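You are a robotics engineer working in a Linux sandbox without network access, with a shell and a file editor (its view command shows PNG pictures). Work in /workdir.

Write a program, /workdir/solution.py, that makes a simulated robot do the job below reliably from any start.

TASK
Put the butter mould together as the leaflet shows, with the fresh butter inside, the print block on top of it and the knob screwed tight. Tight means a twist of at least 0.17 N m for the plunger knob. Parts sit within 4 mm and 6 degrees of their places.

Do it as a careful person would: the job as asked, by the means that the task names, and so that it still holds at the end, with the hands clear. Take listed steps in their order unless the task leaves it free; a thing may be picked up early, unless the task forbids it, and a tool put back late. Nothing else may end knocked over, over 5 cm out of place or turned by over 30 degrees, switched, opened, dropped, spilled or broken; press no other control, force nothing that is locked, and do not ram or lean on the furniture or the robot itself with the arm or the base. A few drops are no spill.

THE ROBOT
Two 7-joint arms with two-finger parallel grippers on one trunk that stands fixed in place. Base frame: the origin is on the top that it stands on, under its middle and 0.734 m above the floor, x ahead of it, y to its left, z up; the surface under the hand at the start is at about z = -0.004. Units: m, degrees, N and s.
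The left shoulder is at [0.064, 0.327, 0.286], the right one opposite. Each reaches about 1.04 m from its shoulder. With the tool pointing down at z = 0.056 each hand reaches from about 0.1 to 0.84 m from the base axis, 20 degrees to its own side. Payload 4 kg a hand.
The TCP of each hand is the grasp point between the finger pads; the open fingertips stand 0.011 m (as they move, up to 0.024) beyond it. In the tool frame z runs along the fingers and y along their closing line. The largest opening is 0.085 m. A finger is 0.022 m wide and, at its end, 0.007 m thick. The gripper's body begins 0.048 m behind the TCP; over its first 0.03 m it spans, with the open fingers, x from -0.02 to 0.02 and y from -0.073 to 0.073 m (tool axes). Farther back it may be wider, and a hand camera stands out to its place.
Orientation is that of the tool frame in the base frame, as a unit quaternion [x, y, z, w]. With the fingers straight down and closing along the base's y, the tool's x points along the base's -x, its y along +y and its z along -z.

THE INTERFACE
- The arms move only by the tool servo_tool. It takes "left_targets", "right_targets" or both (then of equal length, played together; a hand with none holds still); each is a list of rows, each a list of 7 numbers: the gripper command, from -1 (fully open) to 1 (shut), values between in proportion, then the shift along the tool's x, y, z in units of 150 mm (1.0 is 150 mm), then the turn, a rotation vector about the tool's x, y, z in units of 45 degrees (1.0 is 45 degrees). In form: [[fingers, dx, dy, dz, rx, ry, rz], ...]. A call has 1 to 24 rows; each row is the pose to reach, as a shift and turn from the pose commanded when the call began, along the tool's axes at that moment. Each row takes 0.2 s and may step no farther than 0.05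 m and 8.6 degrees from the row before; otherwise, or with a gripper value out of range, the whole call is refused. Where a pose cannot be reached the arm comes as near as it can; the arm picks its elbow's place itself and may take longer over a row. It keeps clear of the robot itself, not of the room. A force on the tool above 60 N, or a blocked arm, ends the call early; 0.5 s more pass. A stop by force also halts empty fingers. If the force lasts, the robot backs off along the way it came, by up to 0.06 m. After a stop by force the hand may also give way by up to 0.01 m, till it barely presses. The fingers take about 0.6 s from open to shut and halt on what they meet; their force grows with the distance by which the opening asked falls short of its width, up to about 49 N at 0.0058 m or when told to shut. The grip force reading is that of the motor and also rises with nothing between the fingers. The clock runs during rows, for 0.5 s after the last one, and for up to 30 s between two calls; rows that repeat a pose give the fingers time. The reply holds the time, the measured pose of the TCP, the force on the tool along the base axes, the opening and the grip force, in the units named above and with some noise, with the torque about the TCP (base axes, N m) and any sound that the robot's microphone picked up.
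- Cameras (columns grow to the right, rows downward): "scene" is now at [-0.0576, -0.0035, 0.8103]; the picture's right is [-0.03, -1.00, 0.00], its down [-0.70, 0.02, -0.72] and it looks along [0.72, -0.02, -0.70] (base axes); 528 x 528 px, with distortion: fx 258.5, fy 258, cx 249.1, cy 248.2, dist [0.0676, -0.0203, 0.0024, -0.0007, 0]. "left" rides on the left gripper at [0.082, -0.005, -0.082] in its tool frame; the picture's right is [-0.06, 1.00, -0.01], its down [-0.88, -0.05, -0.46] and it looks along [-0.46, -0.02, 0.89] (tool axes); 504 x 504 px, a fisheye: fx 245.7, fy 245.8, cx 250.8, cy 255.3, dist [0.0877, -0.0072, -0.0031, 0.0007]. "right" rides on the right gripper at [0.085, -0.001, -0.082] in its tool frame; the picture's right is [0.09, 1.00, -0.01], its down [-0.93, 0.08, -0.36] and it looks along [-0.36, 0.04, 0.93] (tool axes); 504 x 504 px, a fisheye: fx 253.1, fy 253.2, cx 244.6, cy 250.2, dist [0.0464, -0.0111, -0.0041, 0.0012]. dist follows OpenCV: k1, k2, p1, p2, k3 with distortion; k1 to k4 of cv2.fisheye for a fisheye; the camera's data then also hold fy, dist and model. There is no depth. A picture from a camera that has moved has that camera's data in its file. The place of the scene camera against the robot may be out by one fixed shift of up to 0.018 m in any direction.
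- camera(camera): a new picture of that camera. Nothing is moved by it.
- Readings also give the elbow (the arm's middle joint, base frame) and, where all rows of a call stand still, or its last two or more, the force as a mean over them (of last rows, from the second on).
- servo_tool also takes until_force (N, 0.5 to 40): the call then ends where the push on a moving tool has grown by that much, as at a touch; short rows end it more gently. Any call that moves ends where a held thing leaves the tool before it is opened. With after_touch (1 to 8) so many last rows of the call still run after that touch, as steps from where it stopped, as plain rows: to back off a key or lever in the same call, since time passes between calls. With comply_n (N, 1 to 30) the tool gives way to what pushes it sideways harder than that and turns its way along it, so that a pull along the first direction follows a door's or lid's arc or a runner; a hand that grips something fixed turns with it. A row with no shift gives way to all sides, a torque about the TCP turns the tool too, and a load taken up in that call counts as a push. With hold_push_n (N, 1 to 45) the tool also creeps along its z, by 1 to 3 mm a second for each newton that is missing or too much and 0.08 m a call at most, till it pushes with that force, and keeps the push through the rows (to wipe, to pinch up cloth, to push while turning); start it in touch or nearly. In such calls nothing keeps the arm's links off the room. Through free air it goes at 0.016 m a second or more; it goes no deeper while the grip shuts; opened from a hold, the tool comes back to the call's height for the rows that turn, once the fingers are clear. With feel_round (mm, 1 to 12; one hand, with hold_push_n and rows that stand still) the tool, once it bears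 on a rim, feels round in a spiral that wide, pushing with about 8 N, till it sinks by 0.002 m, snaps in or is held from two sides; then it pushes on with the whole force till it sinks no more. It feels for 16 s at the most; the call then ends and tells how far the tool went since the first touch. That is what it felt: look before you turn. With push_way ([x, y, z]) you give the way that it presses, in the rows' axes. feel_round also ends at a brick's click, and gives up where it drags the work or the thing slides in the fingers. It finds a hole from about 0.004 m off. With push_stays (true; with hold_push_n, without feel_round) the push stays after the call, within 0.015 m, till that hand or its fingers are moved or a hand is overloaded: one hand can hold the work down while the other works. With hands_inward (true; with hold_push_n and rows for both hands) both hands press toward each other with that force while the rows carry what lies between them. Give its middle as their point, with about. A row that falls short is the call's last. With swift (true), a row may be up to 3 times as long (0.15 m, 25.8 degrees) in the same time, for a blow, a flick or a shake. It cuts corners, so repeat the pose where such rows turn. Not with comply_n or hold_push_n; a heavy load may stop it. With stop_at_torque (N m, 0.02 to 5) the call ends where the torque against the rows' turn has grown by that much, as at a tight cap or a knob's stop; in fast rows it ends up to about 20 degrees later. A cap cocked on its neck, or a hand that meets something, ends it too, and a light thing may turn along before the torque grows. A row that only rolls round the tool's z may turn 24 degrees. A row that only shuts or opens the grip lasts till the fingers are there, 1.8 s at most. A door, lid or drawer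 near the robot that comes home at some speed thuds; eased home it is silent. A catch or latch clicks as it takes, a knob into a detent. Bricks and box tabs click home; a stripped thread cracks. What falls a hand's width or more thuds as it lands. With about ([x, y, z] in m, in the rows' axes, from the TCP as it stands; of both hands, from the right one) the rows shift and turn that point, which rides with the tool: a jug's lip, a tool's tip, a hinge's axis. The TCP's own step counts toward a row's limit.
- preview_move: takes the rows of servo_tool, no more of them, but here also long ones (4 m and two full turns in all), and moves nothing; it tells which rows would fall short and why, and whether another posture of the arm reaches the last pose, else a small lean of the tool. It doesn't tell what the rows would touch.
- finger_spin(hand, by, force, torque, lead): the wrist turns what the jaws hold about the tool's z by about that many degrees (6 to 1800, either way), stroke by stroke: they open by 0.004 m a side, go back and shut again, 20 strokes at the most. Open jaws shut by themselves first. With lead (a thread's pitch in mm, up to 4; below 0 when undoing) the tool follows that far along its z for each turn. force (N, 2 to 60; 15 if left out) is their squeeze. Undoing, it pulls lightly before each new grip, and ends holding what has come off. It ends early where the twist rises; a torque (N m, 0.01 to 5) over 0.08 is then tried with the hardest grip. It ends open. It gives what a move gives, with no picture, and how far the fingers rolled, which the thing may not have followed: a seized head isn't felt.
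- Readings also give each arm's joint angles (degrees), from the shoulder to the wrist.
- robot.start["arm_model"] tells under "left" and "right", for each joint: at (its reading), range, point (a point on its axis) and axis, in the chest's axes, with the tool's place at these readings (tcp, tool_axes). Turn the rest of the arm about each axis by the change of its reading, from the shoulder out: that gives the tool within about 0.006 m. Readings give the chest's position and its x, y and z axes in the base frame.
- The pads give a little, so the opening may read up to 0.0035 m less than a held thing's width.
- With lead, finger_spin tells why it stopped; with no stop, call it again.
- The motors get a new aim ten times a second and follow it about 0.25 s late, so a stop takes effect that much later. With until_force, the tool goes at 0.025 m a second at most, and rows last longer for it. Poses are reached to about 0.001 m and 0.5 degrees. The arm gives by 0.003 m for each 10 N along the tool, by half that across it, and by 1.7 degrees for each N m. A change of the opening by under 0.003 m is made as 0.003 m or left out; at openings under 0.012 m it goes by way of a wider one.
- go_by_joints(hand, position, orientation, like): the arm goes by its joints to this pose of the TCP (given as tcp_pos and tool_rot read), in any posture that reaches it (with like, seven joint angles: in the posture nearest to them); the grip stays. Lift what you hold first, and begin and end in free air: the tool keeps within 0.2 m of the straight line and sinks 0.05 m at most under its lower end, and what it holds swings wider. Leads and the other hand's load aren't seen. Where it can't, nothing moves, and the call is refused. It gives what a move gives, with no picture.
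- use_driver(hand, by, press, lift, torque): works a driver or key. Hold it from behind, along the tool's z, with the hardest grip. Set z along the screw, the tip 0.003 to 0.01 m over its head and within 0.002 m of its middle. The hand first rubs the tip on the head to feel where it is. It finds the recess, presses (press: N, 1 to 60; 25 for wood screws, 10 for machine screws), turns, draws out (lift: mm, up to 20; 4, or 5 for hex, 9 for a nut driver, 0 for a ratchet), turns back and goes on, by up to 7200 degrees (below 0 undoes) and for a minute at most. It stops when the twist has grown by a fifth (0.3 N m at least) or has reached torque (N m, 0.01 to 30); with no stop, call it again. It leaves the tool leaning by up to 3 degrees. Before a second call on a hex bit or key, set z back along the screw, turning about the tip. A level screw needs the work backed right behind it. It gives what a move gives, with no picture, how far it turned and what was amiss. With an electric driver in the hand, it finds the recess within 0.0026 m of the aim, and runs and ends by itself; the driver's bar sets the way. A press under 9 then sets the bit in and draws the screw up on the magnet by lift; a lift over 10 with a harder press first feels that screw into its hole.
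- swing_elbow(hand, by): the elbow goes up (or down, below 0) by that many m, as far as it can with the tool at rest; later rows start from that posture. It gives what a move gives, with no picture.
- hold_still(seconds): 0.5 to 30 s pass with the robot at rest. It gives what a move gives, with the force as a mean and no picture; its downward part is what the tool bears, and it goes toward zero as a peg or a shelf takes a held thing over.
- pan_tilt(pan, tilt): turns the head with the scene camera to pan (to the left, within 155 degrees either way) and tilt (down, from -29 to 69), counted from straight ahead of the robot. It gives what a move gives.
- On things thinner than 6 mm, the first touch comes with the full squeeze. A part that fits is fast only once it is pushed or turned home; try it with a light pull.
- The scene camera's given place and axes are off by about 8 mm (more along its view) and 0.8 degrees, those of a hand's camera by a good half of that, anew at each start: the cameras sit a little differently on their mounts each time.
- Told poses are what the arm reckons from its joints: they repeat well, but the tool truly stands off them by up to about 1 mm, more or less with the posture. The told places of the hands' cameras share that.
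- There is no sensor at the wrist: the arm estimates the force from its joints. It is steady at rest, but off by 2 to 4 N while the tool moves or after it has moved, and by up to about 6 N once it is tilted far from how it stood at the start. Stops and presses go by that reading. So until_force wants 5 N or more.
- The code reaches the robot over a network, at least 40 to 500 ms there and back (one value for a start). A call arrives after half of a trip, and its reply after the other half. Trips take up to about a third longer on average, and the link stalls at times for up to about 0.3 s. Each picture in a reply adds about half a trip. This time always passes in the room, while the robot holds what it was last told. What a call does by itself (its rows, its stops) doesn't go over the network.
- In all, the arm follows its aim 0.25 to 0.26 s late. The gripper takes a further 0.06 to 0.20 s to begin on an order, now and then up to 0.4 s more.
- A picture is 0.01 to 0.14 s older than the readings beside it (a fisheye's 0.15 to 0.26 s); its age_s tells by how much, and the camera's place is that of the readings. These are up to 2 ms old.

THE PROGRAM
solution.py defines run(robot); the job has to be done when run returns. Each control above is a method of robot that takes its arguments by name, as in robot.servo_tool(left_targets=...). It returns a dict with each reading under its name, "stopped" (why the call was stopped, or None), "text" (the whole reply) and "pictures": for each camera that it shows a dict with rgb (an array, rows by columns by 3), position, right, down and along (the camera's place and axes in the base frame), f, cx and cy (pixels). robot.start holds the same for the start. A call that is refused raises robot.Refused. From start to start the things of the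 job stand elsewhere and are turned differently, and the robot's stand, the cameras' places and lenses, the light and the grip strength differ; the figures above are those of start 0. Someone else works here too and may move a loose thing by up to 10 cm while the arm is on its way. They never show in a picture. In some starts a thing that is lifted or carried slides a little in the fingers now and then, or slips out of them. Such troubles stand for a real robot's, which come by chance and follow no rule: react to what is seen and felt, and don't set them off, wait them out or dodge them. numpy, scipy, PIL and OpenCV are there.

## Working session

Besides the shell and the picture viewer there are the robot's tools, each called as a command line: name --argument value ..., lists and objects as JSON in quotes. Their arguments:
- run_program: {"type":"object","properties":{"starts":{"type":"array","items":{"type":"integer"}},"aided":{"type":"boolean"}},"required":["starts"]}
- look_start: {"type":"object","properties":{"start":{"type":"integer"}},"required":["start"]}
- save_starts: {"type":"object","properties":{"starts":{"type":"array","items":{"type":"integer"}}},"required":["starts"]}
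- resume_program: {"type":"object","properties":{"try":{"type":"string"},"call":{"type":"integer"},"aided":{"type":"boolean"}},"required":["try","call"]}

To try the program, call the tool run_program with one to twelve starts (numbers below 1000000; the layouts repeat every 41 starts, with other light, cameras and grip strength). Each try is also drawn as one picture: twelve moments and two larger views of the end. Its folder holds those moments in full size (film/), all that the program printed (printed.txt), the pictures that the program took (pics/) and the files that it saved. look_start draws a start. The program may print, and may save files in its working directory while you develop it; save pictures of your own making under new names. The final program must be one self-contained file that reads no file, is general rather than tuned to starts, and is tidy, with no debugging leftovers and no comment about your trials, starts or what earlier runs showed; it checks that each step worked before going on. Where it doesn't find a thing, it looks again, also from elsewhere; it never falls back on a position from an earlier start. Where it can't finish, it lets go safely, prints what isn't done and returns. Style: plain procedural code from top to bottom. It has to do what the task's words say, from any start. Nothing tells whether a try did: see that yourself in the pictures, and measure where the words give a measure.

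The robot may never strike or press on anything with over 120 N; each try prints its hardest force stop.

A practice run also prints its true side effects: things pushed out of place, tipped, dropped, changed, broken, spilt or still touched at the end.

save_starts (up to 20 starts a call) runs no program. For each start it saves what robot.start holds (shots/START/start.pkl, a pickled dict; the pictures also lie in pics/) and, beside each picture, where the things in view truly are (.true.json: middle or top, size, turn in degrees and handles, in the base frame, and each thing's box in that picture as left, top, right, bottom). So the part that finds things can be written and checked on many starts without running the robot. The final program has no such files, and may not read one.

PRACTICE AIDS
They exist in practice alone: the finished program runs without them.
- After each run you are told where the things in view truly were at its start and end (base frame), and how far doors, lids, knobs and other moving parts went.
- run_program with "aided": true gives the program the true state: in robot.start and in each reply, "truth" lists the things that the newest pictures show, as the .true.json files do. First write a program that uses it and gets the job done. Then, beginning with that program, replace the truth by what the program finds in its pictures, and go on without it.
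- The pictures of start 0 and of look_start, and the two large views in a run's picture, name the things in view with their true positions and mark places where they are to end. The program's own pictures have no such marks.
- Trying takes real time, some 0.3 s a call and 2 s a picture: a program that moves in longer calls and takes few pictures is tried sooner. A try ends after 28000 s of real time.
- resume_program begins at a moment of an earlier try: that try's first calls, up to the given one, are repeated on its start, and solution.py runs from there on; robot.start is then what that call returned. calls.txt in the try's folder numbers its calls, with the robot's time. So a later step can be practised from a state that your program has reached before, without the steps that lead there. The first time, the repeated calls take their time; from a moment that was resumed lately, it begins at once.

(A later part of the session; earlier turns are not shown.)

```bash
cd /workdir && wc -l src/*.py && cat src/a_head.py src/b_vision.py
```

```text
  235 src/a_head.py
  275 src/b_vision.py
  228 src/c_find.py
  239 src/d_motion.py
  215 src/e_survey.py
  611 src/f_job.py
 1803 total
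"""Puts the butter mould together: sides, ends, yokes, butter, print block, knob.

Every part is found and measured by fitting its edges to the hand cameras' pictures.
Poses are 4 x 4 matrices in the base frame; lengths are in metres, shapes in millimetres.
"""
from contextlib import suppress
from functools import lru_cache
from itertools import islice, product
from types import SimpleNamespace

import cv2
import numpy as np
from numpy.linalg import inv, norm
from scipy.ndimage import uniform_filter
from scipy.spatial.transform import Rotation

HANDS = ("right", "left")
OTHER = {"right": "left", "left": "right"}
X, Y, Z = np.eye(3)

job = SimpleNamespace()


# ---------------------------------------------------------------- poses

def shift(x=0.0, y=0.0, z=0.0):
    pose = np.eye(4)
    pose[:3, 3] = x, y, z
    return pose


def twist(step):
    """The pose for a shift and a rotation vector."""
    pose = shift(*step[:3])
    pose[:3, :3] = cv2.Rodrigues(np.array(step[3:6], float))[0]
    return pose


def turn(axis, degrees):
    return twist([0, 0, 0, *(np.radians(degrees) * axis)])


def about(point, motion):
    """The same motion, made about a point instead of the origin."""
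    return shift(*point) @ motion @ shift(*-point)


def moved(pose, points):
    return np.asarray(points) @ pose[:3, :3].T + pose[:3, 3]


def rotation_vector(pose):
    return Rotation.from_matrix(pose[:3, :3]).as_rotvec()


def angle_between(a, b):
    return np.degrees(norm(rotation_vector(inv(a) @ b)))


def heading(vector):
    return np.degrees(np.arctan2(vector[1], vector[0]))


def lean(vector):
    """Degrees between a unit vector and straight up."""
    return np.degrees(np.arccos(np.clip(vector[2], -1, 1)))


# ---------------------------------------------------------------- shapes
# A part's origin is under its middle as it stands; x is its length and y its thickness.

def mirrored(axis, *boxes):
    twins = [list(box) for box in boxes]
    for twin in twins:
        twin[2 * axis:2 * axis + 2] = -twin[2 * axis + 1], -twin[2 * axis]
    return [*boxes, *twins]


def lathed(*rings):
    angles = np.linspace(0, 2 * np.pi, 32, endpoint=False)
    return np.array([(r * np.cos(a), r * np.sin(a), z) for r, z in rings for a in angles])


def rounded_block(half, radius):
    ways = np.array([way for way in product((0, 0.5, 1), repeat=3) if max(way) == 1])
    corner = np.subtract(half, radius) + radius * ways / norm(ways, axis=1)[:, None]
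    return np.vstack([corner * signs for signs in product((-1, 1), repeat=3)]) + half[2] * Z


SHARP = {
    "board": [[-435, 435, -170, 170, -12, 0]],
    "leaflet": [[-210, 210, 0, 3, 0, 297]],
    "base": [[-110, 110, -65, 65, 0, 18], [-90.8, 90.8, -27, 27, 18, 30],
             *mirrored(1, [-90.8, 90.8, 39, 65, 18, 30]), *mirrored(0, [90.8, 110, -65, 65, 18, 30])],
    "side": [[-49.8, 49.8, -5.5, 5.5, 1.8, 66], [-88, 88, -3.5, 3.5, 0, 1.8],
             *mirrored(0, [49.8, 60.3, -5.5, 5.5, 1.8, 12], [49.8, 60.3, -5.5, 1.5, 12, 66],
                       [60.3, 67.3, -5.5, 5.5, 1.8, 66], [67.3, 82.7, -5.5, 5.5, 1.8, 58],
                       [82.7, 90, -5.5, 5.5, 1.8, 66])],
    "end": [[-31, 31, -4.5, 4.5, 2.1, 54], [-29, 29, -2.5, 2.5, 0, 2.1]],
    "yoke": [[-39.4, 39.4, -7, 7, 15, 30], *mirrored(0, [39.4, 52.8, -7, 7, 1.6, 30])],
    "print block": [[-49.4, 49.4, -26.5, 26.5, 2.2, 28]],
}
ROUND = {
    "butter": [rounded_block((48, 25.5, 20), 3.5)],
    "knob": [lathed((17, 20.3), (17, 31.8), (14, 34.7), (6, 36.8)), lathed((11, 0), (11, 24))],
}
UNSEEN = {
    "board": mirrored(0, [218, 318, 87, 113, 0, 12], [186, 211, -23, 13, 0, 12]),
    "leaflet": [[-210, 210, 3, 60, 0, 290]],
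    "print block": [[-3.5, 3.5, -3.5, 3.5, 28, 40]],
    "butter": [[-46, 46, -22.4, 22.4, 1.7, 38.2]],
    "knob": [[-11.8, 11.8, -11.8, 11.8, 20.5, 32], [-15.5, 15.5, -6, 6, 20.5, 32],
             [-6, 6, -15.5, 15.5, 20.5, 32], [-7.5, 7.5, -7.5, 7.5, 0.2, 35]],
}
# The blocks of a part that the jaws may take.
CORES = {
    "side": [[-90, 90, -5.5, 5.5, 0, 66]],
    "end": [[-31, 31, -4.5, 4.5, 0, 54]],
    "yoke": [[-52.8, 52.8, -7, 7, 15, 30]],
    "butter": [[-48, 48, -25.5, 25.5, 0, 40]],
    "print block": [[-49.4, 49.4, -26.5, 26.5, 0, 28]],
    "knob": [[-17, 17, -17, 17, 17, 37], [-11, 11, -11, 11, -5, 17]],
}


def scaled(kind, millimetres):
    return np.array(millimetres, float) * (0.001 if kind == "leaflet" else 0.001 * job.scale)


def solid(kind):
    """Boxes (box, axis, low or high) that fill a part."""
    return scaled(kind, SHARP.get(kind, []) + UNSEEN.get(kind, [])).reshape(-1, 3, 2)


@lru_cache(None)
def nominal_corners(kind):
    if kind in ROUND:
        return np.vstack(ROUND[kind])
    return np.array([corner for box in SHARP[kind] for corner in product(*np.reshape(box, (3, 2)))])


def size(kind):
    return scaled(kind, nominal_corners(kind).max(0) * (2, 2, 1))


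def corners(part):
    return moved(part.pose, scaled(part.kind, nominal_corners(part.kind)))


def cores(kind):
    return scaled(kind, CORES[kind]).reshape(-1, 3, 2)


def middle(part):
    return moved(part.pose, size(part.kind)[2] / 2 * Z)


def new_part(kind, pose=None):
    return SimpleNamespace(kind=kind, pose=pose, seat=None)


def gap_to_boxes(points, boxes):
    """Each point's distance from the nearest box; below 0 inside one."""
    beyond = np.maximum(boxes[:, :, 0] - points[:, None], points[:, None] - boxes[:, :, 1])
    return (norm(np.maximum(beyond, 0), axis=2) + np.minimum(beyond.max(2), 0)).min(1)


@lru_cache(None)
def sharp_edges(kind):
    """Short strokes along a part's outer edges, in millimetres.

    A stroke is four points: its two ends, and a point just beside it on each face that meets there.
    """
    boxes = np.reshape(SHARP[kind], (-1, 3, 2)).astype(float)
    spacing = 24 if kind in ("board", "leaflet") else 6
    strokes = []
    for box, axis in product(boxes, range(3)):
        across = [a for a in range(3) if a != axis]
        count = max(1, round(np.ptp(box[axis]) / spacing))
        marks = np.linspace(*box[axis], 4 * count + 1)[1::2].reshape(-1, 2)
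        for place, ends in product(product(*box[across]), marks):
            stroke = np.zeros((4, 3))
            stroke[:, across], stroke[:, axis] = place, (*ends, ends.mean(), ends.mean())
            stroke[[2, 3], across] += 0.02 * np.sign(box[across].mean(1) - place)
            around = np.repeat(stroke[:2], 4, axis=0)
            around[:, across] += list(product((-0.1, 0.1), repeat=2)) * 2
            if (gap_to_boxes(around, boxes) < 0).sum() == 2:
                strokes.append(stroke)
    return np.array(strokes)


def outline(cloud, eye):
    """Strokes along the outline of a convex cloud of points, as seen from eye."""
    rays = cloud - eye
    ahead = rays.mean(0) / norm(rays.mean(0))
    flat = rays @ np.linalg.svd(ahead[None])[2][1:].T / (rays @ ahead)[:, None]
    rim = cloud[cv2.convexHull((1000 * flat).astype(np.float32), returnPoints=False)[:, 0]]
    rim = np.vstack([rim, rim[:1]])
    way = np.r_[0, np.cumsum(norm(np.diff(rim, axis=0), axis=1))]
    marks = np.arange(0.001, way[-1] - 0.001, 0.004)[:, None] + (-0.001, 0.001)
    ends = np.stack([np.interp(marks, way, rim[:, axis]) for axis in range(3)], -1)
    beside = 0.999 * ends.mean(1, keepdims=True) + 0.001 * cloud.mean(0)
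    return np.hstack([ends, beside, beside])


def finger_reach(opening):
    """How far the fingertips stand beyond the TCP; they swing forward as they close."""
    return np.sqrt(0.05715 ** 2 - (opening / 2 - 0.0049) ** 2) - 0.0325


def hand_boxes(opening):
    """The fingers, the gripper, the wrist and the camera in the tool frame."""
    tip, half = finger_reach(opening), opening / 2
    fingers = mirrored(1, [-0.011, 0.011, half, half + 0.0075, tip - 0.02, tip],
                       [-0.011, 0.011, half, half + 0.014, tip - 0.038, tip - 0.02],
                       [-0.019, 0.019, half, half + 0.032, tip - 0.062, tip - 0.038])
    wide = 0.06 + 0.3 * half
    return np.reshape(fingers + [[-0.02, 0.02, -wide, wide, -0.1, tip - 0.06],
                                 [-0.045, 0.045, -0.045, 0.045, -0.33, -0.075],
                                 [0.04, 0.11, -0.025, 0.025, -0.14, -0.092]], (-1, 3, 2))


def hidden(points, eye, pose, boxes):
    """Which points the boxes, placed at pose, hide from eye."""
    back = inv(pose)
    starts = moved(back, points)
    rays = moved(back, eye) - starts + 1e-12
    enter, leave = np.zeros((len(boxes), len(points))), np.ones((len(boxes), len(points)))
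    for axis in range(3):
        low = (boxes[:, axis, :1] + 5e-5 - starts[:, axis]) / rays[:, axis]
        high = (boxes[:, axis, 1:] - 5e-5 - starts[:, axis]) / rays[:, axis]
        enter, leave = np.maximum(enter, np.minimum(low, high)), np.minimum(leave, np.maximum(low, high))
    return ((enter < leave) & (leave < 1)).any(0)


# ---------------------------------------------------------------- pictures

# Ranges of brightness, redness and yellowness against the black board, as logarithms.
PALE_WOOD = (-0.2, 1.5), (0.0, 0.32), (0.16, 0.6)
TINTS = {
    "board": ((-0.6, 0.2), (-0.25, 0.12), (-0.3, 0.12)),
    "leaflet": ((0.3, 2.0), (-0.2, 0.2), (-0.2, 0.2)),
    "base": ((-1.0, 1.0), (0.15, 0.55), (0.2, 0.9)),
    "side": PALE_WOOD, "end": PALE_WOOD, "print block": PALE_WOOD,
    "yoke": ((-1.2, 0.6), (0.28, 0.9), (0.1, 0.85)),
    "butter": ((0.1, 1.5), (-0.05, 0.18), (0.19, 1.4)),
    "shaded butter": ((-0.1, 1.5), (-0.05, 0.3), (0.36, 1.4)),
    "knob": ((-0.5, 1.3), (-1.3, -0.16), (0.05, 0.6)),
    "stud": ((-1.0, 1.0), (0.15, 0.6), (0.58, 3.0)),
}


def make_view(name, picture, hands):
    """A picture with its lens, its told pose and the hands (pose, opening) that may be in the way."""
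    told = shift(*picture["position"])
    axes = np.column_stack([picture["right"], picture["down"], picture["along"]])
    told[:3, :3] = Rotation.from_matrix(axes).as_matrix()
    return SimpleNamespace(name=name, lens=picture, told=told, slip=np.eye(4), hands=hands, black=None,
                           image=np.asarray(picture["rgb"], np.float32))


def camera_pose(view):
    return view.told @ job.mount[view.name] @ view.slip


def project(view, points):
    x, y, z = np.moveaxis(moved(inv(camera_pose(view)), points), -1, 0)
    lens, k = view.lens, view.lens["dist"]
    if lens["model"] == "fisheye":
        radius = np.hypot(x, y) + 1e-12
        angle = np.minimum(np.arctan2(radius, z), 1.6)
        a2 = angle * angle
        stretch = angle * (1 + a2 * (k[0] + a2 * (k[1] + a2 * (k[2] + a2 * k[3])))) / radius
        u, v = x * stretch, y * stretch
    else:
        z = np.maximum(z, np.hypot(x, y) / 1.7 + 1e-9)
        x, y = x / z, y / z
        r2 = x * x + y * y
        stretch = 1 + r2 * (k[0] + r2 * (k[1] + r2 * k[4]))
        u = x * stretch + 2 * k[2] * x * y + k[3] * (r2 + 2 * x * x)
        v = y * stretch + 2 * k[3] * x * y + k[2] * (r2 + 2 * y * y)
    return np.stack([lens["f"] * u + lens["cx"], lens["fy"] * v + lens["cy"]], -1)


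def in_picture(view, pixels):
    half = np.array(view.image.shape[1::-1]) / 2
    x, y = np.abs(pixels[..., 0] - half[0]), np.abs(pixels[..., 1] - half[1])
    rim = 1.1 * half[0] if view.lens["model"] == "fisheye" else np.inf
    return (x < half[0] - 6) & (y < half[1] - 6) & (np.hypot(x, y) < rim)


def sample(image, pixels, method=cv2.INTER_LINEAR):
    if not len(pixels):
        return np.zeros(pixels.shape[:-1] + image.shape[2:])
    grid = pixels.reshape(len(pixels), -1, 2).astype(np.float32)
    values = cv2.remap(image, grid, None, method, borderMode=cv2.BORDER_REPLICATE)
    return values.reshape(pixels.shape[:-1] + image.shape[2:])


def in_sight(view, points, parts=()):
    """Which points are in the picture and hidden neither by a hand nor by one of the parts."""
    eye = camera_pose(view)[:3, 3]
    seen = in_picture(view, project(view, points))
    screens = [(pose, hand_boxes(opening) + (-0.002, 0.002)) for pose, opening in view.hands]
    for pose, boxes in screens + [(part.pose, solid(part.kind)) for part in parts]:
        seen[seen] = ~hidden(points[seen], eye, pose, boxes)
    return seen


def others(part):
    """All parts whose place is known, but for this one."""
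    return [other for other in job.parts if other is not part and other.pose is not None]


def level_grid(centre, half, cell):
    """Points (row, column, xyz) on the x-y plane of the pose centre."""
    x, y = np.meshgrid(*(np.arange(-round(h / cell), round(h / cell) + 1) * cell for h in half))
    return moved(centre, np.dstack([x, y, 0 * x]))


def black_level(view):
    """The board's colour in this view; before the board is found, that of the dark grey pixels."""
    if view.black is not None:
        return view.black
    if job.board.pose is not None:
        points = level_grid(job.board.pose, (0.38, 0.14), 0.02).reshape(-1, 3)
        points = points[in_sight(view, points, others(None))]
        if len(points) > 20:
            view.black = np.median(sample(view.image, project(view, points)), axis=0)
            return view.black
    pixels = view.image[::4, ::4].reshape(-1, 3)
    dark = (pixels.max(1) < 120) & (pixels.min(1) > 35) & (np.ptp(pixels, axis=1) < 22)
    return np.percentile(np.vstack([pixels[dark], (70, 70, 70)]), 60, axis=0)


def likeness(view, kind, colours):
    """From 0 to 1: how well these colours suit that kind of part. An overexposed channel may truly be brighter."""
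    red, green, blue = np.moveaxis(np.log((colours + 10) / (black_level(view) + 10)), -1, 0)
    more_red, more_green, _ = np.moveaxis(np.clip((colours - 238) / 50, 0, 0.25), -1, 0)
    measures = (green, 0, 0.2), (red - green, more_red, 0.08), (green - blue, more_green, 0.08)
    result = 1.0
    for (value, more, slack), (low, high) in zip(measures, TINTS[kind]):
        result = result * np.clip(1 + np.minimum(value + more - low, high - value) / slack, 0, 1)
    return result


def shaded(part):
    """Whether this is butter down in the mould, where only its top is lit."""
    return part.kind == "butter" and norm(middle(part) - moved(job.base.pose, 0.05 * Z)) < 0.012


def squash(part):
    """Factors on the length, thickness and height that a part shows: held butter is as narrow as the jaws."""
    if part.kind != "butter" or not job.held or job.held.part is not part:
        return 1 - 0.055 * Y * shaded(part)
    line = np.abs(inv(part.pose) @ tool(job.held.hand))[:3, 1]
    return 1 - line * (1 - opening(job.held.hand) / job.held.width)


def visible_edges(view, part):
    if part.kind in SHARP:
        strokes = moved(part.pose, scaled(part.kind, sharp_edges(part.kind)))
    else:
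        eye = camera_pose(view)[:3, 3]
        clouds = [moved(part.pose, scaled(part.kind, cloud) * squash(part)) for cloud in ROUND[part.kind]]
        strokes = np.vstack([outline(cloud, eye) for cloud in clouds])
    ends = project(view, strokes)
    strokes = strokes[norm(ends[:, 1] - ends[:, 0], axis=1) > 0.7]
    return strokes[in_sight(view, strokes.mean(1), [part] + others(part))]


def find_edges(view, part, strokes, reach):
    """Searches across each stroke for an edge that has the part's colour where its faces are.

    Gives the strokes' normals in the picture, the way to the edges, their contrast and their colour's likeness.
    Ways count in pixels, but from close up in steps of about 0.8 mm.
    """
    pixels = project(view, strokes)
    ray = camera_pose(view)[:3, 3] - strokes.mean((0, 1))
    zoom = max(1, 0.2 / norm(ray))
    along = pixels[:, 1] - pixels[:, 0]
    normal = zoom * along[:, ::-1] * (-1, 1) / norm(along, axis=1)[:, None]
    steps = np.arange(-reach - 1.5, reach + 1.51, 0.5)
    line = pixels[:, :1] + along[:, None] * np.linspace(-0.2, 1.2, 5)[:, None]
    profile = sample(view.image, line[:, :, None] + normal[:, None, None] * steps[:, None], cv2.INTER_CUBIC).mean(1)
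    slope = norm(profile[:, 3:-1] - profile[:, 1:-3], axis=2) / (profile.mean((1, 2))[:, None] + 40)
    before, here, after = slope[:, :-2], slope[:, 1:-1], slope[:, 2:]
    peaks = here * (here >= before) * (here >= after)
    colour = likeness(view, "shaded butter" if shaded(part) else part.kind, np.maximum(profile, 0))
    if lean(ray / norm(ray)) > 45:  # seen from low down, a top may glare as white as paper
        colour = np.maximum(colour, 0.8 * likeness(view, "leaflet", np.maximum(profile, 0)))
    ahead = ((pixels[:, 2:] - project(view, strokes[:, :2].mean(1))[:, None]) * normal[:, None]).sum(2) > 0
    faces = np.where(ahead[..., None], colour[:, None, 6:], colour[:, None, :-6])
    merit = peaks * (faces.min(1) + 0.1) * np.exp(-(steps[3:-3] / reach) ** 2)
    best = np.arange(len(strokes)), merit.argmax(1)
    between = 0.25 * (before - after)[best] / np.minimum((before - 2 * here + after)[best], -1e-9)
    miss = steps[3:-3][best[1]] + np.clip(between, -0.25, 0.25)
    return normal / zoom ** 2, miss, peaks[best], faces.mean(1)[best]


# ---------------------------------------------------------------- fitting shapes to pictures

def spread(millimetres, degrees, axes=np.eye(4)):
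    """The weight of a belief that a pose is right to within so much along and about the given axes."""
    sigma = np.r_[np.ones(3) * millimetres / 1000, np.radians(np.ones(3) * degrees)]
    frame = np.kron(np.eye(2), axes[:3, :3])
    return frame @ np.diag(sigma ** -2) @ frame.T


def edge_equations(view, part, reach):
    """How the edges' misses change with the part's pose, the camera's pose and the scale; the misses; weights."""
    strokes = visible_edges(view, part)
    if len(strokes) < 3:
        return None
    normal, miss, contrast, colour = find_edges(view, part, strokes, reach)
    points, camera = strokes.mean(1), camera_pose(view)
    nudged = project(view, points[:, None] + 1e-5 * np.eye(3)) - project(view, points)[:, None]
    pull = (nudged * normal[:, None]).sum(2) / 1e-5
    by_part = np.hstack([pull, np.cross(points - middle(part), pull)])
    by_camera = -np.hstack([pull @ camera[:3, :3], np.cross(points - camera[:3, 3], pull) @ camera[:3, :3]])
    by_scale = (pull * (points - part.pose[:3, 3])).sum(1)[:, None]
    weight = np.clip(contrast / 0.25 - 0.15, 0, 1) ** 2 * (4 * colour ** 2 + 0.2)
    return np.hstack([by_part, by_camera, by_camera, by_scale]), miss, weight


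def fit(views, parts, beliefs, reaches=(5, 4, 3, 2, 2), calibrate=False):
    """Moves the parts until their edges lie on those in the views.

    Each view may slip a little against its told pose. With calibrate, the cameras' mounts
    and the common scale of the parts are fitted as well.
    """
    loose = 1 if calibrate else 1e-4
    blocks = [*beliefs, *(spread(12, 0.8) if view.name == "scene" else spread(0.6, 0.1) for view in views),
              *(spread(4 * loose, 0.5 * loose) for _ in job.mount)]
    prior = np.zeros((6 * len(blocks) + 1,) * 2)
    slots = np.arange(6 * len(blocks)).reshape(-1, 6)
    for slot, block in zip(slots, blocks):
        prior[np.ix_(slot, slot)] = block
    prior[-1, -1] = (0.04 * loose) ** -2
    view_slots = slots[len(parts):len(parts) + len(views)]
    mount_slots = dict(zip(job.mount, slots[-len(job.mount):]))
    gone = np.zeros(len(prior))
    for view, slot in zip(views, view_slots):
        gone[slot] = *view.slip[:3, 3], *rotation_vector(view.slip)
    for reach in reaches:
        equations = []
        for (view, view_slot), (part, part_slot) in product(zip(views, view_slots), zip(parts, slots)):
            found = edge_equations(view, part, reach)
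            if found:
                equations.append((np.r_[part_slot, view_slot, mount_slots[view.name], len(prior) - 1], *found))
        step = np.zeros(len(prior))
        for softness in (reach / 2, reach / 4, reach / 5):
            matrix, wanted = prior.copy(), -prior @ gone
            for slot, slopes, miss, weight in equations:
                weight = weight / (1 + ((miss - slopes @ step[slot]) / softness) ** 2)
                matrix[np.ix_(slot, slot)] += slopes.T @ (slopes * weight[:, None])
                wanted[slot] += slopes.T @ (miss * weight)
            step = np.linalg.solve(matrix, wanted)
        gone += step
        for part, slot in zip(parts, slots):
            part.pose = about(middle(part), twist(step[slot])) @ part.pose
        for view, slot in zip(views, view_slots):
            view.slip = view.slip @ twist(step[slot])
        if calibrate:
            job.mount = {name: job.mount[name] @ twist(step[slot]) for name, slot in mount_slots.items()}
            job.scale *= 1 + step[-1]


def copies(views):
    """Views to try a guess on, so that a wrong guess leaves the originals as they are."""
    return [SimpleNamespace(**vars(view)) for view in views]


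def match(views, part):
    """The share of a part's visible edges that the views bear out. None if it is out of sight."""
    hits, faint = [], 0.035 if part.kind == "butter" else 0.06
    for view in views:
        strokes = visible_edges(view, part)
        if len(strokes):
            _, miss, contrast, colour = find_edges(view, part, strokes, 2)
            hits.extend(colour * np.clip(contrast / faint - 0.5, 0, 1) * np.exp(-(miss / 0.9) ** 4))
    return np.mean(hits) if len(hits) >= 12 else None


def grain(image):
    """Edge strength (0 to 1) and direction (the doubled angle of the gradient) at each pixel, as two channels."""
    gx, gy = cv2.Sobel(image, -1, 1, 0) / 8, cv2.Sobel(image, -1, 0, 1) / 8
    xx, xy, yy, light = (cv2.transform(term, np.ones((1, 3))) for term in (gx * gx, gx * gy, gy * gy, image))
    level = xx + yy + (0.03 * light + 3) ** 2
    return np.dstack([(xx - yy) / level, 2 * xy / level])


def best_pose(views, part, poses):
    """Of many poses near the part's own, the one whose edges agree best with the views."""
    motions = np.array(poses) @ inv(part.pose)
    scores = np.zeros(len(poses))
    for view in views:
        strokes = visible_edges(view, part)[:, :2]
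        if len(strokes):
            points = np.einsum("pij,sej->psei", motions[:, :3, :3], strokes) + motions[:, None, None, :3, 3]
            ends = project(view, points)
            along, pixels = ends[:, :, 1] - ends[:, :, 0], ends.mean(2)
            angle = 2 * np.arctan2(along[..., 1], along[..., 0])
            blur = 1.5 * max(1, 0.2 / norm(camera_pose(view)[:3, 3] - strokes.mean((0, 1))))
            edges = sample(cv2.GaussianBlur(grain(view.image), (0, 0), blur), pixels) * blur
            agree = -edges[..., 0] * np.cos(angle) - edges[..., 1] * np.sin(angle)
            scores += (agree * in_picture(view, pixels)).sum(1)
    return poses[scores.argmax()]
```

```bash
cd /workdir && cat src/c_find.py src/d_motion.py
```

```text
# ---------------------------------------------------------------- finding things

FLIPS = [np.eye(4), turn(Z, 180), turn(X, 180), turn(Y, 180)]
# The turns about its core under which a part looks much the same.
LOOKALIKES = {
    "side": FLIPS,
    "end": [turn(Y, angle) for angle in (0, 90, 180, 270)],
    "yoke": [turn(X, angle) for angle in (0, 90, 180, 270)],
    "butter": [turn(X, angle) for angle in (0, 90)],
    "print block": FLIPS[:1],
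    "knob": [turn(Z, yaw) @ turn(X, tilt) for tilt in range(0, 181, 45) for yaw in range(0, 360, 45 if tilt % 180 else 360)],
}


def plan_view(views, kind, centre, half, cell):
    """What the views show on a level plane, averaged: edges (two channels) and likeness to that kind."""
    points = level_grid(centre, half, cell)
    coarse = cv2.resize(points, None, fx=0.25, fy=0.25)
    total, count = 0.0, 0.2
    for view in views:
        seen = in_sight(view, coarse.reshape(-1, 3), others(None)).reshape(coarse.shape[:2]).astype(np.float32)
        seen = cv2.resize(seen, points.shape[1::-1]) > 0.99
        image = sample(view.image, project(view, points))
        total = total + np.dstack([grain(image), likeness(view, kind, image)]) * seen[..., None]
        count = count + seen[..., None]
    return (total / count).astype(np.float32)


def find_rectangles(views, kind, sides, centre, half, cell, most):
    """The likeliest poses of a rectangle of that kind's colour on the plane of centre, best first."""
    plan = plan_view(views, kind, centre, half, cell)
    length, width = np.asarray(sides) / cell
    long_run, short_run = (int(side * 0.45) * 2 + 1 for side in (length, width))
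    found = []
    for yaw in np.arange(0, 180, np.clip(130 / max(length, width), 1.5, 6)):
        c, s = np.cos(np.radians(yaw)), np.sin(np.radians(yaw))
        spin, old_middle = np.array([[c, s], [-s, c]]), (np.array(plan.shape[1::-1]) - 1) / 2
        new_middle = np.ceil(np.abs(spin) @ old_middle).astype(int) + 4
        turned = cv2.warpAffine(plan, np.c_[spin, new_middle - spin @ old_middle], tuple(2 * new_middle + 1))
        across = cv2.GaussianBlur(turned[..., 0] * float(c * c - s * s) + turned[..., 1] * float(2 * c * s), (3, 3), 0.6)
        flanks, tips = cv2.blur(-across, (long_run, 1)), cv2.blur(across, (1, short_run))
        edges = np.array([np.roll(flanks, way * round(width / 2), 0) for way in (-1, 1)]
                         + [np.roll(tips, way * round(length / 2), 1) for way in (-1, 1)])
        score = cv2.blur(turned[..., 2], (long_run, short_run)) ** 2 * (edges.mean(0) + edges.min(0) + 0.1)
        for _ in range(most):
            _, top, _, spot = cv2.minMaxLoc(score)
            found.append((top, centre @ turn(Z, yaw) @ shift(*(spot - new_middle) * cell)))
            cv2.circle(score, spot, round(0.025 / cell), -1, -1)
    poses = []
    for top, pose in sorted(found, key=lambda entry: -entry[0]):
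        if top > 0.015 and all(norm(pose[:3, 3] - kept[:3, 3]) > 0.015 for kept in poses):
            poses.append(pose)
    return poses[:most]


def flipped(part, flip):
    return part.pose @ about(size(part.kind)[2] / 2 * Z, flip)


def try_pose(views, kind, pose, belief):
    """Fits a guess; gives how well it matches then, and the fitted part."""
    views, guess = copies(views), new_part(kind, pose)
    fit(views, [guess], [belief], (6, 4, 3, 2))
    return match(views, guess) or 0.0, guess


def overlaps(guess):
    """Whether a guess is sunk into the board or the table, or stands where another part is known to be."""
    rim = moved(inv(job.board.pose), corners(guess))
    on_board = (np.abs(rim[:, :2]) < size("board")[:2] / 2 - 0.008).all(1)
    if (rim[:, 2] < np.where(on_board, -0.006, -0.018)).any():
        return True
    low, high = solid(guess.kind)[0].T
    points = moved(guess.pose, low + (high - low) * list(product((0.25, 0.5, 0.75), repeat=3)))
    return any((gap_to_boxes(moved(inv(part.pose), points), solid(part.kind)) < 0).mean() > 0.2
               for part in others(None))


def face_grooves(views, side):
    """Turns a side's pose end for end if the views show its grooves on the other face."""
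    def evidence(pose):
        guess, total = new_part("side", pose), 0.0
        for view in views:
            strokes = visible_edges(view, guess)
            local = moved(inv(pose), strokes.mean(1)) / scaled("side", 1)
            upright = np.abs((strokes[:, 1] - strokes[:, 0]) @ pose[:3, 2]) > 1e-4
            strokes = strokes[(np.abs(np.abs(local[:, 0]) - 55) < 5.1) & (upright | (np.abs(local[:, 1]) < 5))]
            if len(strokes):
                total += np.clip(find_edges(view, guess, strokes, 1.5)[2] - 0.04, 0, 0.25).sum()
        return total

    poses, side.pose = [side.pose, flipped(side, FLIPS[1])], None
    side.pose = max(poses, key=evidence)


def face_stud(views, block):
    """Turns the print block's pose over if the views don't show its brass stud on top."""
    def evidence(pose):
        stud, brass = moved(pose, scaled(block.kind, np.outer((31, 34, 37), Z))), [0.25, 0.25]
        for view in views:
            seen = in_sight(view, stud, others(block)) & ~hidden(stud, camera_pose(view)[:3, 3], pose, cores(block.kind))
            brass.extend(likeness(view, "stud", sample(view.image, project(view, stud[seen]))))
        return np.mean(brass)

    block.pose = max(block.pose, flipped(block, FLIPS[2]), key=evidence)


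def standing_guesses(views, kind, centre, half):
    """Guesses (match, part) for a part that stands upright on the plane of centre."""
    height, flips, guesses = size(kind)[2], FLIPS[:2 if kind == "side" else 1], []
    for top in find_rectangles(views, kind, size(kind)[:2], centre @ shift(z=height - 0.001), half, 0.002, 12):
        near = sorted(views, key=lambda view: norm(view.told[:2, 3] - top[:2, 3]))[:8]
        for flip in flips:
            pose = top @ shift(z=0.001 - height) @ flip
            if len(guesses) < 5 * len(flips) and not overlaps(new_part(kind, pose)):
                guesses.append(try_pose(near, kind, pose, spread(4, 4)))
    return guesses


def unexplained(view):
    """A mask that is 0 on the edges of the known parts and on the leaflet's drawings."""
    mask = np.ones(view.image.shape[:2], np.float32)
    for part in others(None):
        ends = project(view, visible_edges(view, part)[:, :2])
        lines = np.rint(1.5 * ends - 0.5 * ends[:, ::-1]).astype(np.int32)
        cv2.polylines(mask, list(lines), False, 0, 5)
        if part is job.leaflet:
            page = level_grid(part.pose @ turn(X, 90) @ shift(y=0.16), (0.2, 0.13), 0.005).reshape(-1, 3)
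            for pixel in project(view, page[in_sight(view, page)]).astype(int):
                cv2.circle(mask, pixel.tolist(), 6, 0, -1)
    return mask


def space_view(views, kind, points):
    """What the views show at each point of a grid (x, y, z, xyz), averaged.

    The first nine channels are a quadratic form: how clear an edge is along a direction. The last is the likeness.
    """
    total, count = np.zeros((points.size // 3, 10), np.float32), 1.0
    for view in views:
        pixels, colour = project(view, points), likeness(view, kind, view.image).astype(np.float32)
        weight = cv2.dilate(colour, np.ones((5, 5))) * unexplained(view)
        edges = cv2.GaussianBlur(grain(view.image) * weight[..., None], (0, 0), 1.8)
        values = sample(np.dstack([edges, colour]), pixels).reshape(-1, 3)
        steps = np.stack(np.gradient((pixels @ (1, 1j)).astype(np.complex64)), -1).reshape(-1, 3)
        steps /= norm(steps, axis=1)[:, None] / 2
        form = (steps[:, None] * steps[:, :, None] * (1j * values[:, 1] - values[:, 0])[:, None, None]).real
        seen = in_sight(view, points.reshape(-1, 3), others(None))[:, None]
        total += np.c_[form.reshape(-1, 9), values[:, 2]] * seen
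        count = count + seen
    return (total / count).astype(np.float32)


def find_blocks(views, kind, centre, half, most):
    """The likeliest poses of a part's core anywhere over the plane of centre, any way up; best first.

    Many random poses are scored on the edges and colours in space, and the better ones climb by random steps.
    """
    cell, random = 0.004, np.random.default_rng(len(views))
    ranges = [np.arange(low, high, cell) for low, high in ((-half, half), (-half, half), (-0.016, 0.15))]
    points = moved(centre, np.stack(np.meshgrid(*ranges, indexing="ij"), -1))
    space, shape = space_view(views, kind, points), points.shape[:3]
    sides = np.ptp(cores(kind)[0], axis=1)
    inner = sides * list(product((-0.3, 0.3), repeat=3))
    rims = [sides * [np.roll((along, *corner), axis) for corner in product((-0.5, 0.5), repeat=2)
                     for along in np.linspace(-0.5, 0.5, 2 * int(side / 0.025) + 3)[1::2]]
            for axis, side in enumerate(sides)]

    def values(spots, turns, offsets, channels):
        cells = np.rint(spots[:, :, None] + turns @ offsets.T / cell).astype(int)
        return space[np.ravel_multi_index(tuple(cells.swapaxes(0, 1)), shape, "clip"), channels].mean(1)

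    def score(spots, turns):
        forms = (values(spots, turns, rim, slice(9)).reshape(-1, 3, 3) for rim in rims)
        edges = [np.einsum("ni,nij,nj->n", way, form, way) for way, form in zip(turns.transpose(2, 0, 1), forms)]
        return np.sqrt(values(spots, turns, inner, 9)) * (np.minimum(sides, 0.05) @ np.sqrt(np.maximum(edges, 1e-4)))

    busy = uniform_filter(norm(space[:, :9], axis=1).reshape(shape) ** 2, round(np.median(sides) / cell) + 3)
    chance = np.abs(busy).ravel() * space[:, 9].astype(float) ** 3 + 1e-12
    pool = []
    for rest in [np.eye(4), turn(X, 90), turn(Y, 90)] * 2 + [None] * 6:
        spots = np.column_stack(np.unravel_index(random.choice(len(space), 30000, p=chance / chance.sum()), shape))
        turns = Rotation.from_quat(random.normal(size=(len(spots), 4)) * (1 if rest is None else (0, 0, 1, 1))).as_matrix()
        turns = turns if rest is None else turns @ rest[:3, :3]
        scores = score(spots, turns)
        best = np.argsort(-scores)[:250]
        pool.append((spots[best].astype(float), turns[best], scores[best]))
    spots, turns, scores = map(np.concatenate, zip(*pool))
    for stride in np.geomspace(3, 0.5, 120):
        steps = stride * random.normal(size=(len(spots), 6)) * (random.random((len(spots), 6)) < 0.4)
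        new_spots = spots + np.einsum("nij,nj->ni", turns, steps[:, :3])
        new_turns = turns @ Rotation.from_rotvec(2 * cell * steps[:, 3:] / np.sqrt(sides @ sides - sides ** 2)).as_matrix()
        new_scores = score(new_spots, new_turns)
        better = new_scores > scores
        spots[better], turns[better], scores[better] = new_spots[better], new_turns[better], new_scores[better]
    poses = []
    while len(poses) < most and scores.max() > 0:
        best, pose = scores.argmax(), np.eye(4)
        pose[:3, :3], pose[:3, 3] = turns[best], cell * spots[best] + [marks[0] for marks in ranges]
        poses.append(centre @ pose)
        scores[cell * norm(spots - spots[best], axis=1) < 0.004 + 0.004 * len(poses)] = 0
    return poses


def fallen_guesses(views, kind, centre, half):
    """Guesses (match, part) for a part that lies any way up, on anything."""
    from_core = shift(*-cores(kind)[0].mean(1))
    return [try_pose(views, kind, core @ way @ from_core, spread(6, 12))
            for core in find_blocks(views, kind, centre, half, 2 if kind == "knob" else 8) for way in LOOKALIKES[kind]]


def find_board(views):
    """Places the board roughly, its x toward the left hand and its y toward the robot."""
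    poses = find_rectangles(views, "board", size("board")[:2], shift(0.45, 0, 0.007), (0.65, 0.7), 0.008, 1)
    job.board.pose = poses[0] if poses else None


def find_leaflet(views):
    """Places the leaflet, which leans back from the board's near edge."""
    def standing(along, away, yaw):
        return job.board.pose @ shift(along, size("board")[1] / 2 + away, -0.008) @ turn(Z, yaw) @ turn(X, -29)

    job.leaflet.pose = standing(0, 0.05, 0)
    ranges = np.arange(-0.14, 0.141, 0.007), np.arange(0.015, 0.11, 0.005), np.arange(-16, 17, 2)
    job.leaflet.pose = best_pose(views, job.leaflet, [standing(*place) for place in product(*ranges)])
    fit(copies(views), [job.leaflet], [spread((5, 5, 1), 1)])


# ---------------------------------------------------------------- the arms

SHOULDER = {"left": np.array([0.06, 0.329, 0.2858]), "right": np.array([0.06, -0.329, 0.2858])}
JOINT_SIGNS = {"left": (-1, 1, 1, 1, 1, 1, 1), "right": (1, 1, -1, 1, -1, 1, -1)}
JOINT_LIMITS = (165, 120, 165, 141, 165, 113, 166)
UPPER_ARM, FOREARM, WRIST = 0.4208, 0.3143, 0.3095
WIDE_OPEN = 0.085
CARRY_HEIGHT, HIGH = 0.19, 0.38
PARKED = {"left": shift(0.42, 0.48, HIGH) @ turn(Z, 203) @ turn(Y, 180),
          "right": shift(0.42, -0.44, HIGH) @ turn(Z, 163) @ turn(Y, 180)}
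EDGE_POINTS = np.array([way for way in product(np.linspace(0, 1, 9), repeat=3) if sum(0 < s < 1 for s in way) < 2])


def joint_angles(hand, pose, roll):
    """The elbow-up joint angles for a pose, with the upper arm rolled by so many degrees. None if out of range."""
    wrist = moved(pose, -WRIST * Z) - SHOULDER[hand]
    cosine = (wrist @ wrist - UPPER_ARM ** 2 - FOREARM ** 2) / (2 * UPPER_ARM * FOREARM)
    if abs(cosine) > 0.93:
        return None
    bend, roll, radius = np.arccos(cosine), np.radians(roll), norm(wrist[:2])
    ahead, aside = FOREARM * np.sin(bend) * np.array([np.cos(roll), np.sin(roll)])
    if abs(aside) > 0.9 * radius:
        return None
    yaw = np.arctan2(wrist[1], wrist[0]) - np.arcsin(aside / radius)
    pitch = np.arctan2(np.sqrt(radius ** 2 - aside ** 2), wrist[2]) - np.arctan2(ahead, UPPER_ARM + FOREARM * cosine)
    forearm = Rotation.from_euler("ZYZ", [yaw, pitch, roll]) * Rotation.from_euler("y", bend)
    rest = forearm.as_matrix().T @ pose[:3, :3] * (-1, -1, 1)
    angles = np.degrees([yaw, pitch, roll, bend, np.arctan2(rest[1, 2], rest[0, 2]),
                         np.arccos(np.clip(rest[2, 2], -1, 1)), np.arctan2(rest[2, 1], -rest[2, 0])])
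    return angles * JOINT_SIGNS[hand] if (np.abs(angles) < JOINT_LIMITS).all() else None


def posture(hand, *poses):
    """Joint angles for the first pose from which the arm reaches the others too. None if there are none."""
    for roll in (0, 18, -18, 36, -36):
        found = [joint_angles(hand, pose, roll) for pose in poses]
        if all(angles is not None for angles in found) and np.ptp(found, axis=0).max() < 90:
            return found[0]
    return None


def within_reach(hand, pose):
    """The pose itself, or else the nearest one that the arm can take clear of the leaflet."""
    outward = (moved(pose, -WRIST * Z) - SHOULDER[hand]) * (1, 1, 0)
    to_ease = outward * (0.45 / norm(outward) - 1)
    for share, yaw in product(np.linspace(0, 1, 21), (0, 15, -15)):
        near = shift(*share * to_ease) @ about(pose[:3, 3], turn(Z, yaw)) @ pose
        while near[2, 3] < HIGH - 0.01 and not clear_of_leaflet(near, 0.03):
            near = shift(z=0.01) @ near
        if posture(hand, near) is not None:
            return near
    raise RuntimeError(f"the {hand} hand can't get near {np.round(pose[:3, 3], 2)}")


def at_height(pose, z):
    return shift(z=z - pose[2, 3]) @ pose


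def above(hand, pose, z=CARRY_HEIGHT):
    """The pose at the carrying height, drawn toward the shoulder if the arm would be stretched too far."""
    raised = at_height(pose, z)
    wrist = moved(raised, -WRIST * Z) - SHOULDER[hand]
    farthest = np.sqrt(0.715 ** 2 - wrist[2] ** 2)
    return shift(*wrist[:2] * min(0, farthest / norm(wrist[:2]) - 1)) @ raised


def backed(pose, distance):
    """The tool's pose drawn upward along the faces of its pads."""
    way = Z - pose[2, 1] * pose[:3, 1]
    return shift(*distance * way / norm(way)) @ pose


def gap_between(pose, boxes, other_pose, other_boxes):
    """The least gap between two sets of boxes, judged by points along their edges."""
    def gap(pose, boxes, solids):
        points = boxes[:, None, :, 0] + EDGE_POINTS * np.ptp(boxes, axis=2)[:, None]
        return gap_to_boxes(moved(pose, points.reshape(-1, 3)), solids).min()

    relative = inv(other_pose) @ pose
    return min(gap(relative, boxes, other_boxes), gap(inv(relative), other_boxes, boxes))


def is_clear(pose, boxes, obstacles, margin):
    nearest_first = sorted(obstacles, key=lambda part: norm((part.pose - pose)[:, 3]))
    return all(gap_between(pose, boxes, part.pose, solid(part.kind)) > margin for part in nearest_first)


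def clear_of_leaflet(pose, margin):
    return job.leaflet.pose is None or is_clear(pose, hand_boxes(WIDE_OPEN), [job.leaflet], margin)


def tool(hand):
    pose = shift(*job.reply[f"{hand}_tcp_pos"])
    pose[:3, :3] = Rotation.from_quat(job.reply[f"{hand}_tool_rot"]).as_matrix()
    return pose


def opening(hand):
    return job.reply[f"{hand}_gripper_width"]


def call(control, aims=None, **arguments):
    """Works a control of the robot; a held part goes with its hand. True unless the call was stopped."""
    held = job.held
    in_hand = inv(tool(held.hand)) @ held.part.pose if held else None
    job.reply = getattr(job.robot, control)(**arguments)
    job.aimed.update(aims or {})
    for hand in HANDS:
        if job.reply["stopped"] or control == "finger_spin" or norm((tool(hand) - job.aimed[hand])[:, 3]) > 0.006:
            job.aimed[hand] = tool(hand)
    if held:
        held.part.pose = tool(held.hand) @ in_hand
        if opening(held.hand) < held.width - 0.006 or job.reply[f"{held.hand}_finger_force"] < 0.5:
            job.held, job.doubted = None, [held.part]
            raise RuntimeError(f"the {held.part.kind} slipped out of the fingers")
    return not job.reply["stopped"]


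def only_slid():
    """Whether the last call was stopped for a part that the fingers do still hold."""
    return "left the tool" in str(job.reply["stopped"])


def servo_row(width, way):
    fingers = np.clip(1 - 2 * width / WIDE_OPEN, -1, 1)
    return np.r_[fingers, way[:3, 3] / 0.15, np.degrees(rotation_vector(way)) / 45].tolist()


def follow(hand, poses, **options):
    """Moves a hand through poses, one a row. True unless something stopped it."""
    rows = [servo_row(job.asked[hand], inv(job.aimed[hand]) @ pose) for pose in poses]
    return call("servo_tool", {hand: poses[-1]}, **{f"{hand}_targets": rows}, **options)


def move(hand, goal, step=0.03, **options):
    """Moves a hand straight to a pose, at a speed of one step a row."""
    start = job.aimed[hand]
    way = np.r_[(inv(start) @ goal)[:3, 3], rotation_vector(inv(start) @ goal)]
    count = int(np.clip(np.ceil(max(norm(way[:3]) / step, np.degrees(norm(way[3:])) / 5)), 1, 24))
    free = follow(hand, [start @ twist(way * row / count) for row in range(1, count + 1)], **options)
    return move(hand, goal, step, **options) if only_slid() else free


def set_fingers(hand, width, rows=1):
    """Brings the jaws to an opening, evenly over so many rows."""
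    widths, job.asked[hand] = np.linspace(job.asked[hand], width, rows + 1)[1:], width
    call("servo_tool", **{f"{hand}_targets": [servo_row(width, np.eye(4)) for width in widths]})


def rise(hand, z=CARRY_HEIGHT):
    if tool(hand)[2, 3] < z - 0.002:
        move(hand, above(hand, job.aimed[hand], z), 0.02)


def swing(hand, pose, *later):
    """Goes to a pose by the joints, in a posture that suits the later poses too."""
    angles = posture(hand, pose, *later)
    if angles is None:
        raise RuntimeError(f"the {hand} hand can't reach {np.round(pose[:3, 3], 2)}")
    while not call("go_by_joints", {hand: pose}, hand=hand, position=pose[:3, 3].tolist(), like=angles.tolist(),
                   orientation=Rotation.from_matrix(pose[:3, :3]).as_quat().tolist()):
        if not only_slid():
            raise RuntimeError(f"the {hand} arm {job.reply['stopped']}")


def travel(hand, goal, *later):
    """Goes to a pose in free air: straight, or high up if the leaflet is near the way, or else round by the side."""
    line = np.linspace(tool(hand)[:3, 3], goal[:3, 3], 20)
    free = job.leaflet.pose is not None and gap_to_boxes(moved(inv(job.leaflet.pose), line), solid("leaflet")).min() > 0.1
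    for route in ("straight", "high", "round")[0 if free else 1:]:
        stops = {"straight": [], "high": [tool(hand), goal], "round": [tool(hand), PARKED[hand], goal]}[route]
        try:
            for stop in stops:
                if route == "round" or stop[2, 3] < HIGH - 0.03:
                    swing(hand, within_reach(hand, at_height(stop, HIGH)))
            swing(hand, goal, *later)
            return
        except job.robot.Refused:
            if route == "round":
                raise


def park(hand):
    if norm(tool(hand)[:3, 3] - PARKED[hand][:3, 3]) > 0.01:
        rise(hand)
        travel(hand, PARKED[hand])


def look(*cameras):
    """New views from these cameras, taken with the robot at rest."""
    call("hold_still", seconds=0.5)
    hands = [(tool(hand), opening(hand)) for hand in HANDS]
    return [make_view(camera, job.robot.camera(camera=camera)["pictures"][camera], hands) for camera in cameras]


def viewpoint(centre, x, y, z, yaw, tilt=0):
    """The tool's pose with its camera at x, y, z from centre, facing toward yaw and tipped up by tilt."""
    return centre @ shift(x, y, z) @ turn(Z, yaw) @ turn(Y, 180 - tilt) @ shift(-0.08, 0, 0.08)


def skeleton(hand, pose):
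    """Points along the middle of the arm and the hand."""
    angles = np.radians(posture(hand, within_reach(hand, pose)) * JOINT_SIGNS[hand])
    elbow = SHOULDER[hand] + Rotation.from_euler("ZY", angles[:2]).apply(UPPER_ARM * Z)
    joints = SHOULDER[hand], elbow, moved(pose, -WRIST * Z), pose[:3, 3]
    return np.linspace(joints[:-1], joints[1:], 8).reshape(-1, 3)


def watch(hand, point, route):
    """Brings the idle hand's camera to bear on a point, clear of the poses on the other hand's route."""
    ends = [skeleton(OTHER[hand], pose) for pose in (tool(OTHER[hand]), *route)]
    swept = np.vstack([np.linspace(a, b, 10).reshape(-1, 3) for a, b in zip(ends, ends[1:])])
    centres = [shift(*point[:2]) @ turn(Z, bearing * np.sign(SHOULDER[hand][1])) for bearing in (60, 45, 75, 90, 30, 105)]
    end_on_last = sorted(centres, key=lambda centre: abs(centre[:, 0] @ route[-1][:, 1]) < 0.42)
    for distance, centre in product((0.34, 0.39, 0.44), end_on_last):
        pose = viewpoint(centre, distance, 0, 0.28, 180, 32)
        if (posture(hand, pose) is not None and clear_of_leaflet(pose, 0.05)
                and norm(swept[:, None] - skeleton(hand, pose), axis=2).min() > 0.21):
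            if norm((tool(hand) - pose)[:, 3]) > 0.02:
                rise(hand)
                travel(hand, pose)
            return
    park(hand)


def look_from(hand, poses):
    """Views from the hand's camera at these poses, or as near as it gets, in the order that turns the wrist least."""
    park(OTHER[hand])
    rise(hand)
    poses = sorted((within_reach(hand, pose) for pose in poses), key=lambda pose: posture(hand, pose)[6])
    first, last = (abs(posture(hand, poses[end])[6] - job.reply[f"{hand}_joint angles"][6]) for end in (0, -1))
    views = []
    for pose in poses if first < last else poses[::-1]:
        with suppress(job.robot.Refused):
            travel(hand, pose)
        views += look(hand)
    return views
```

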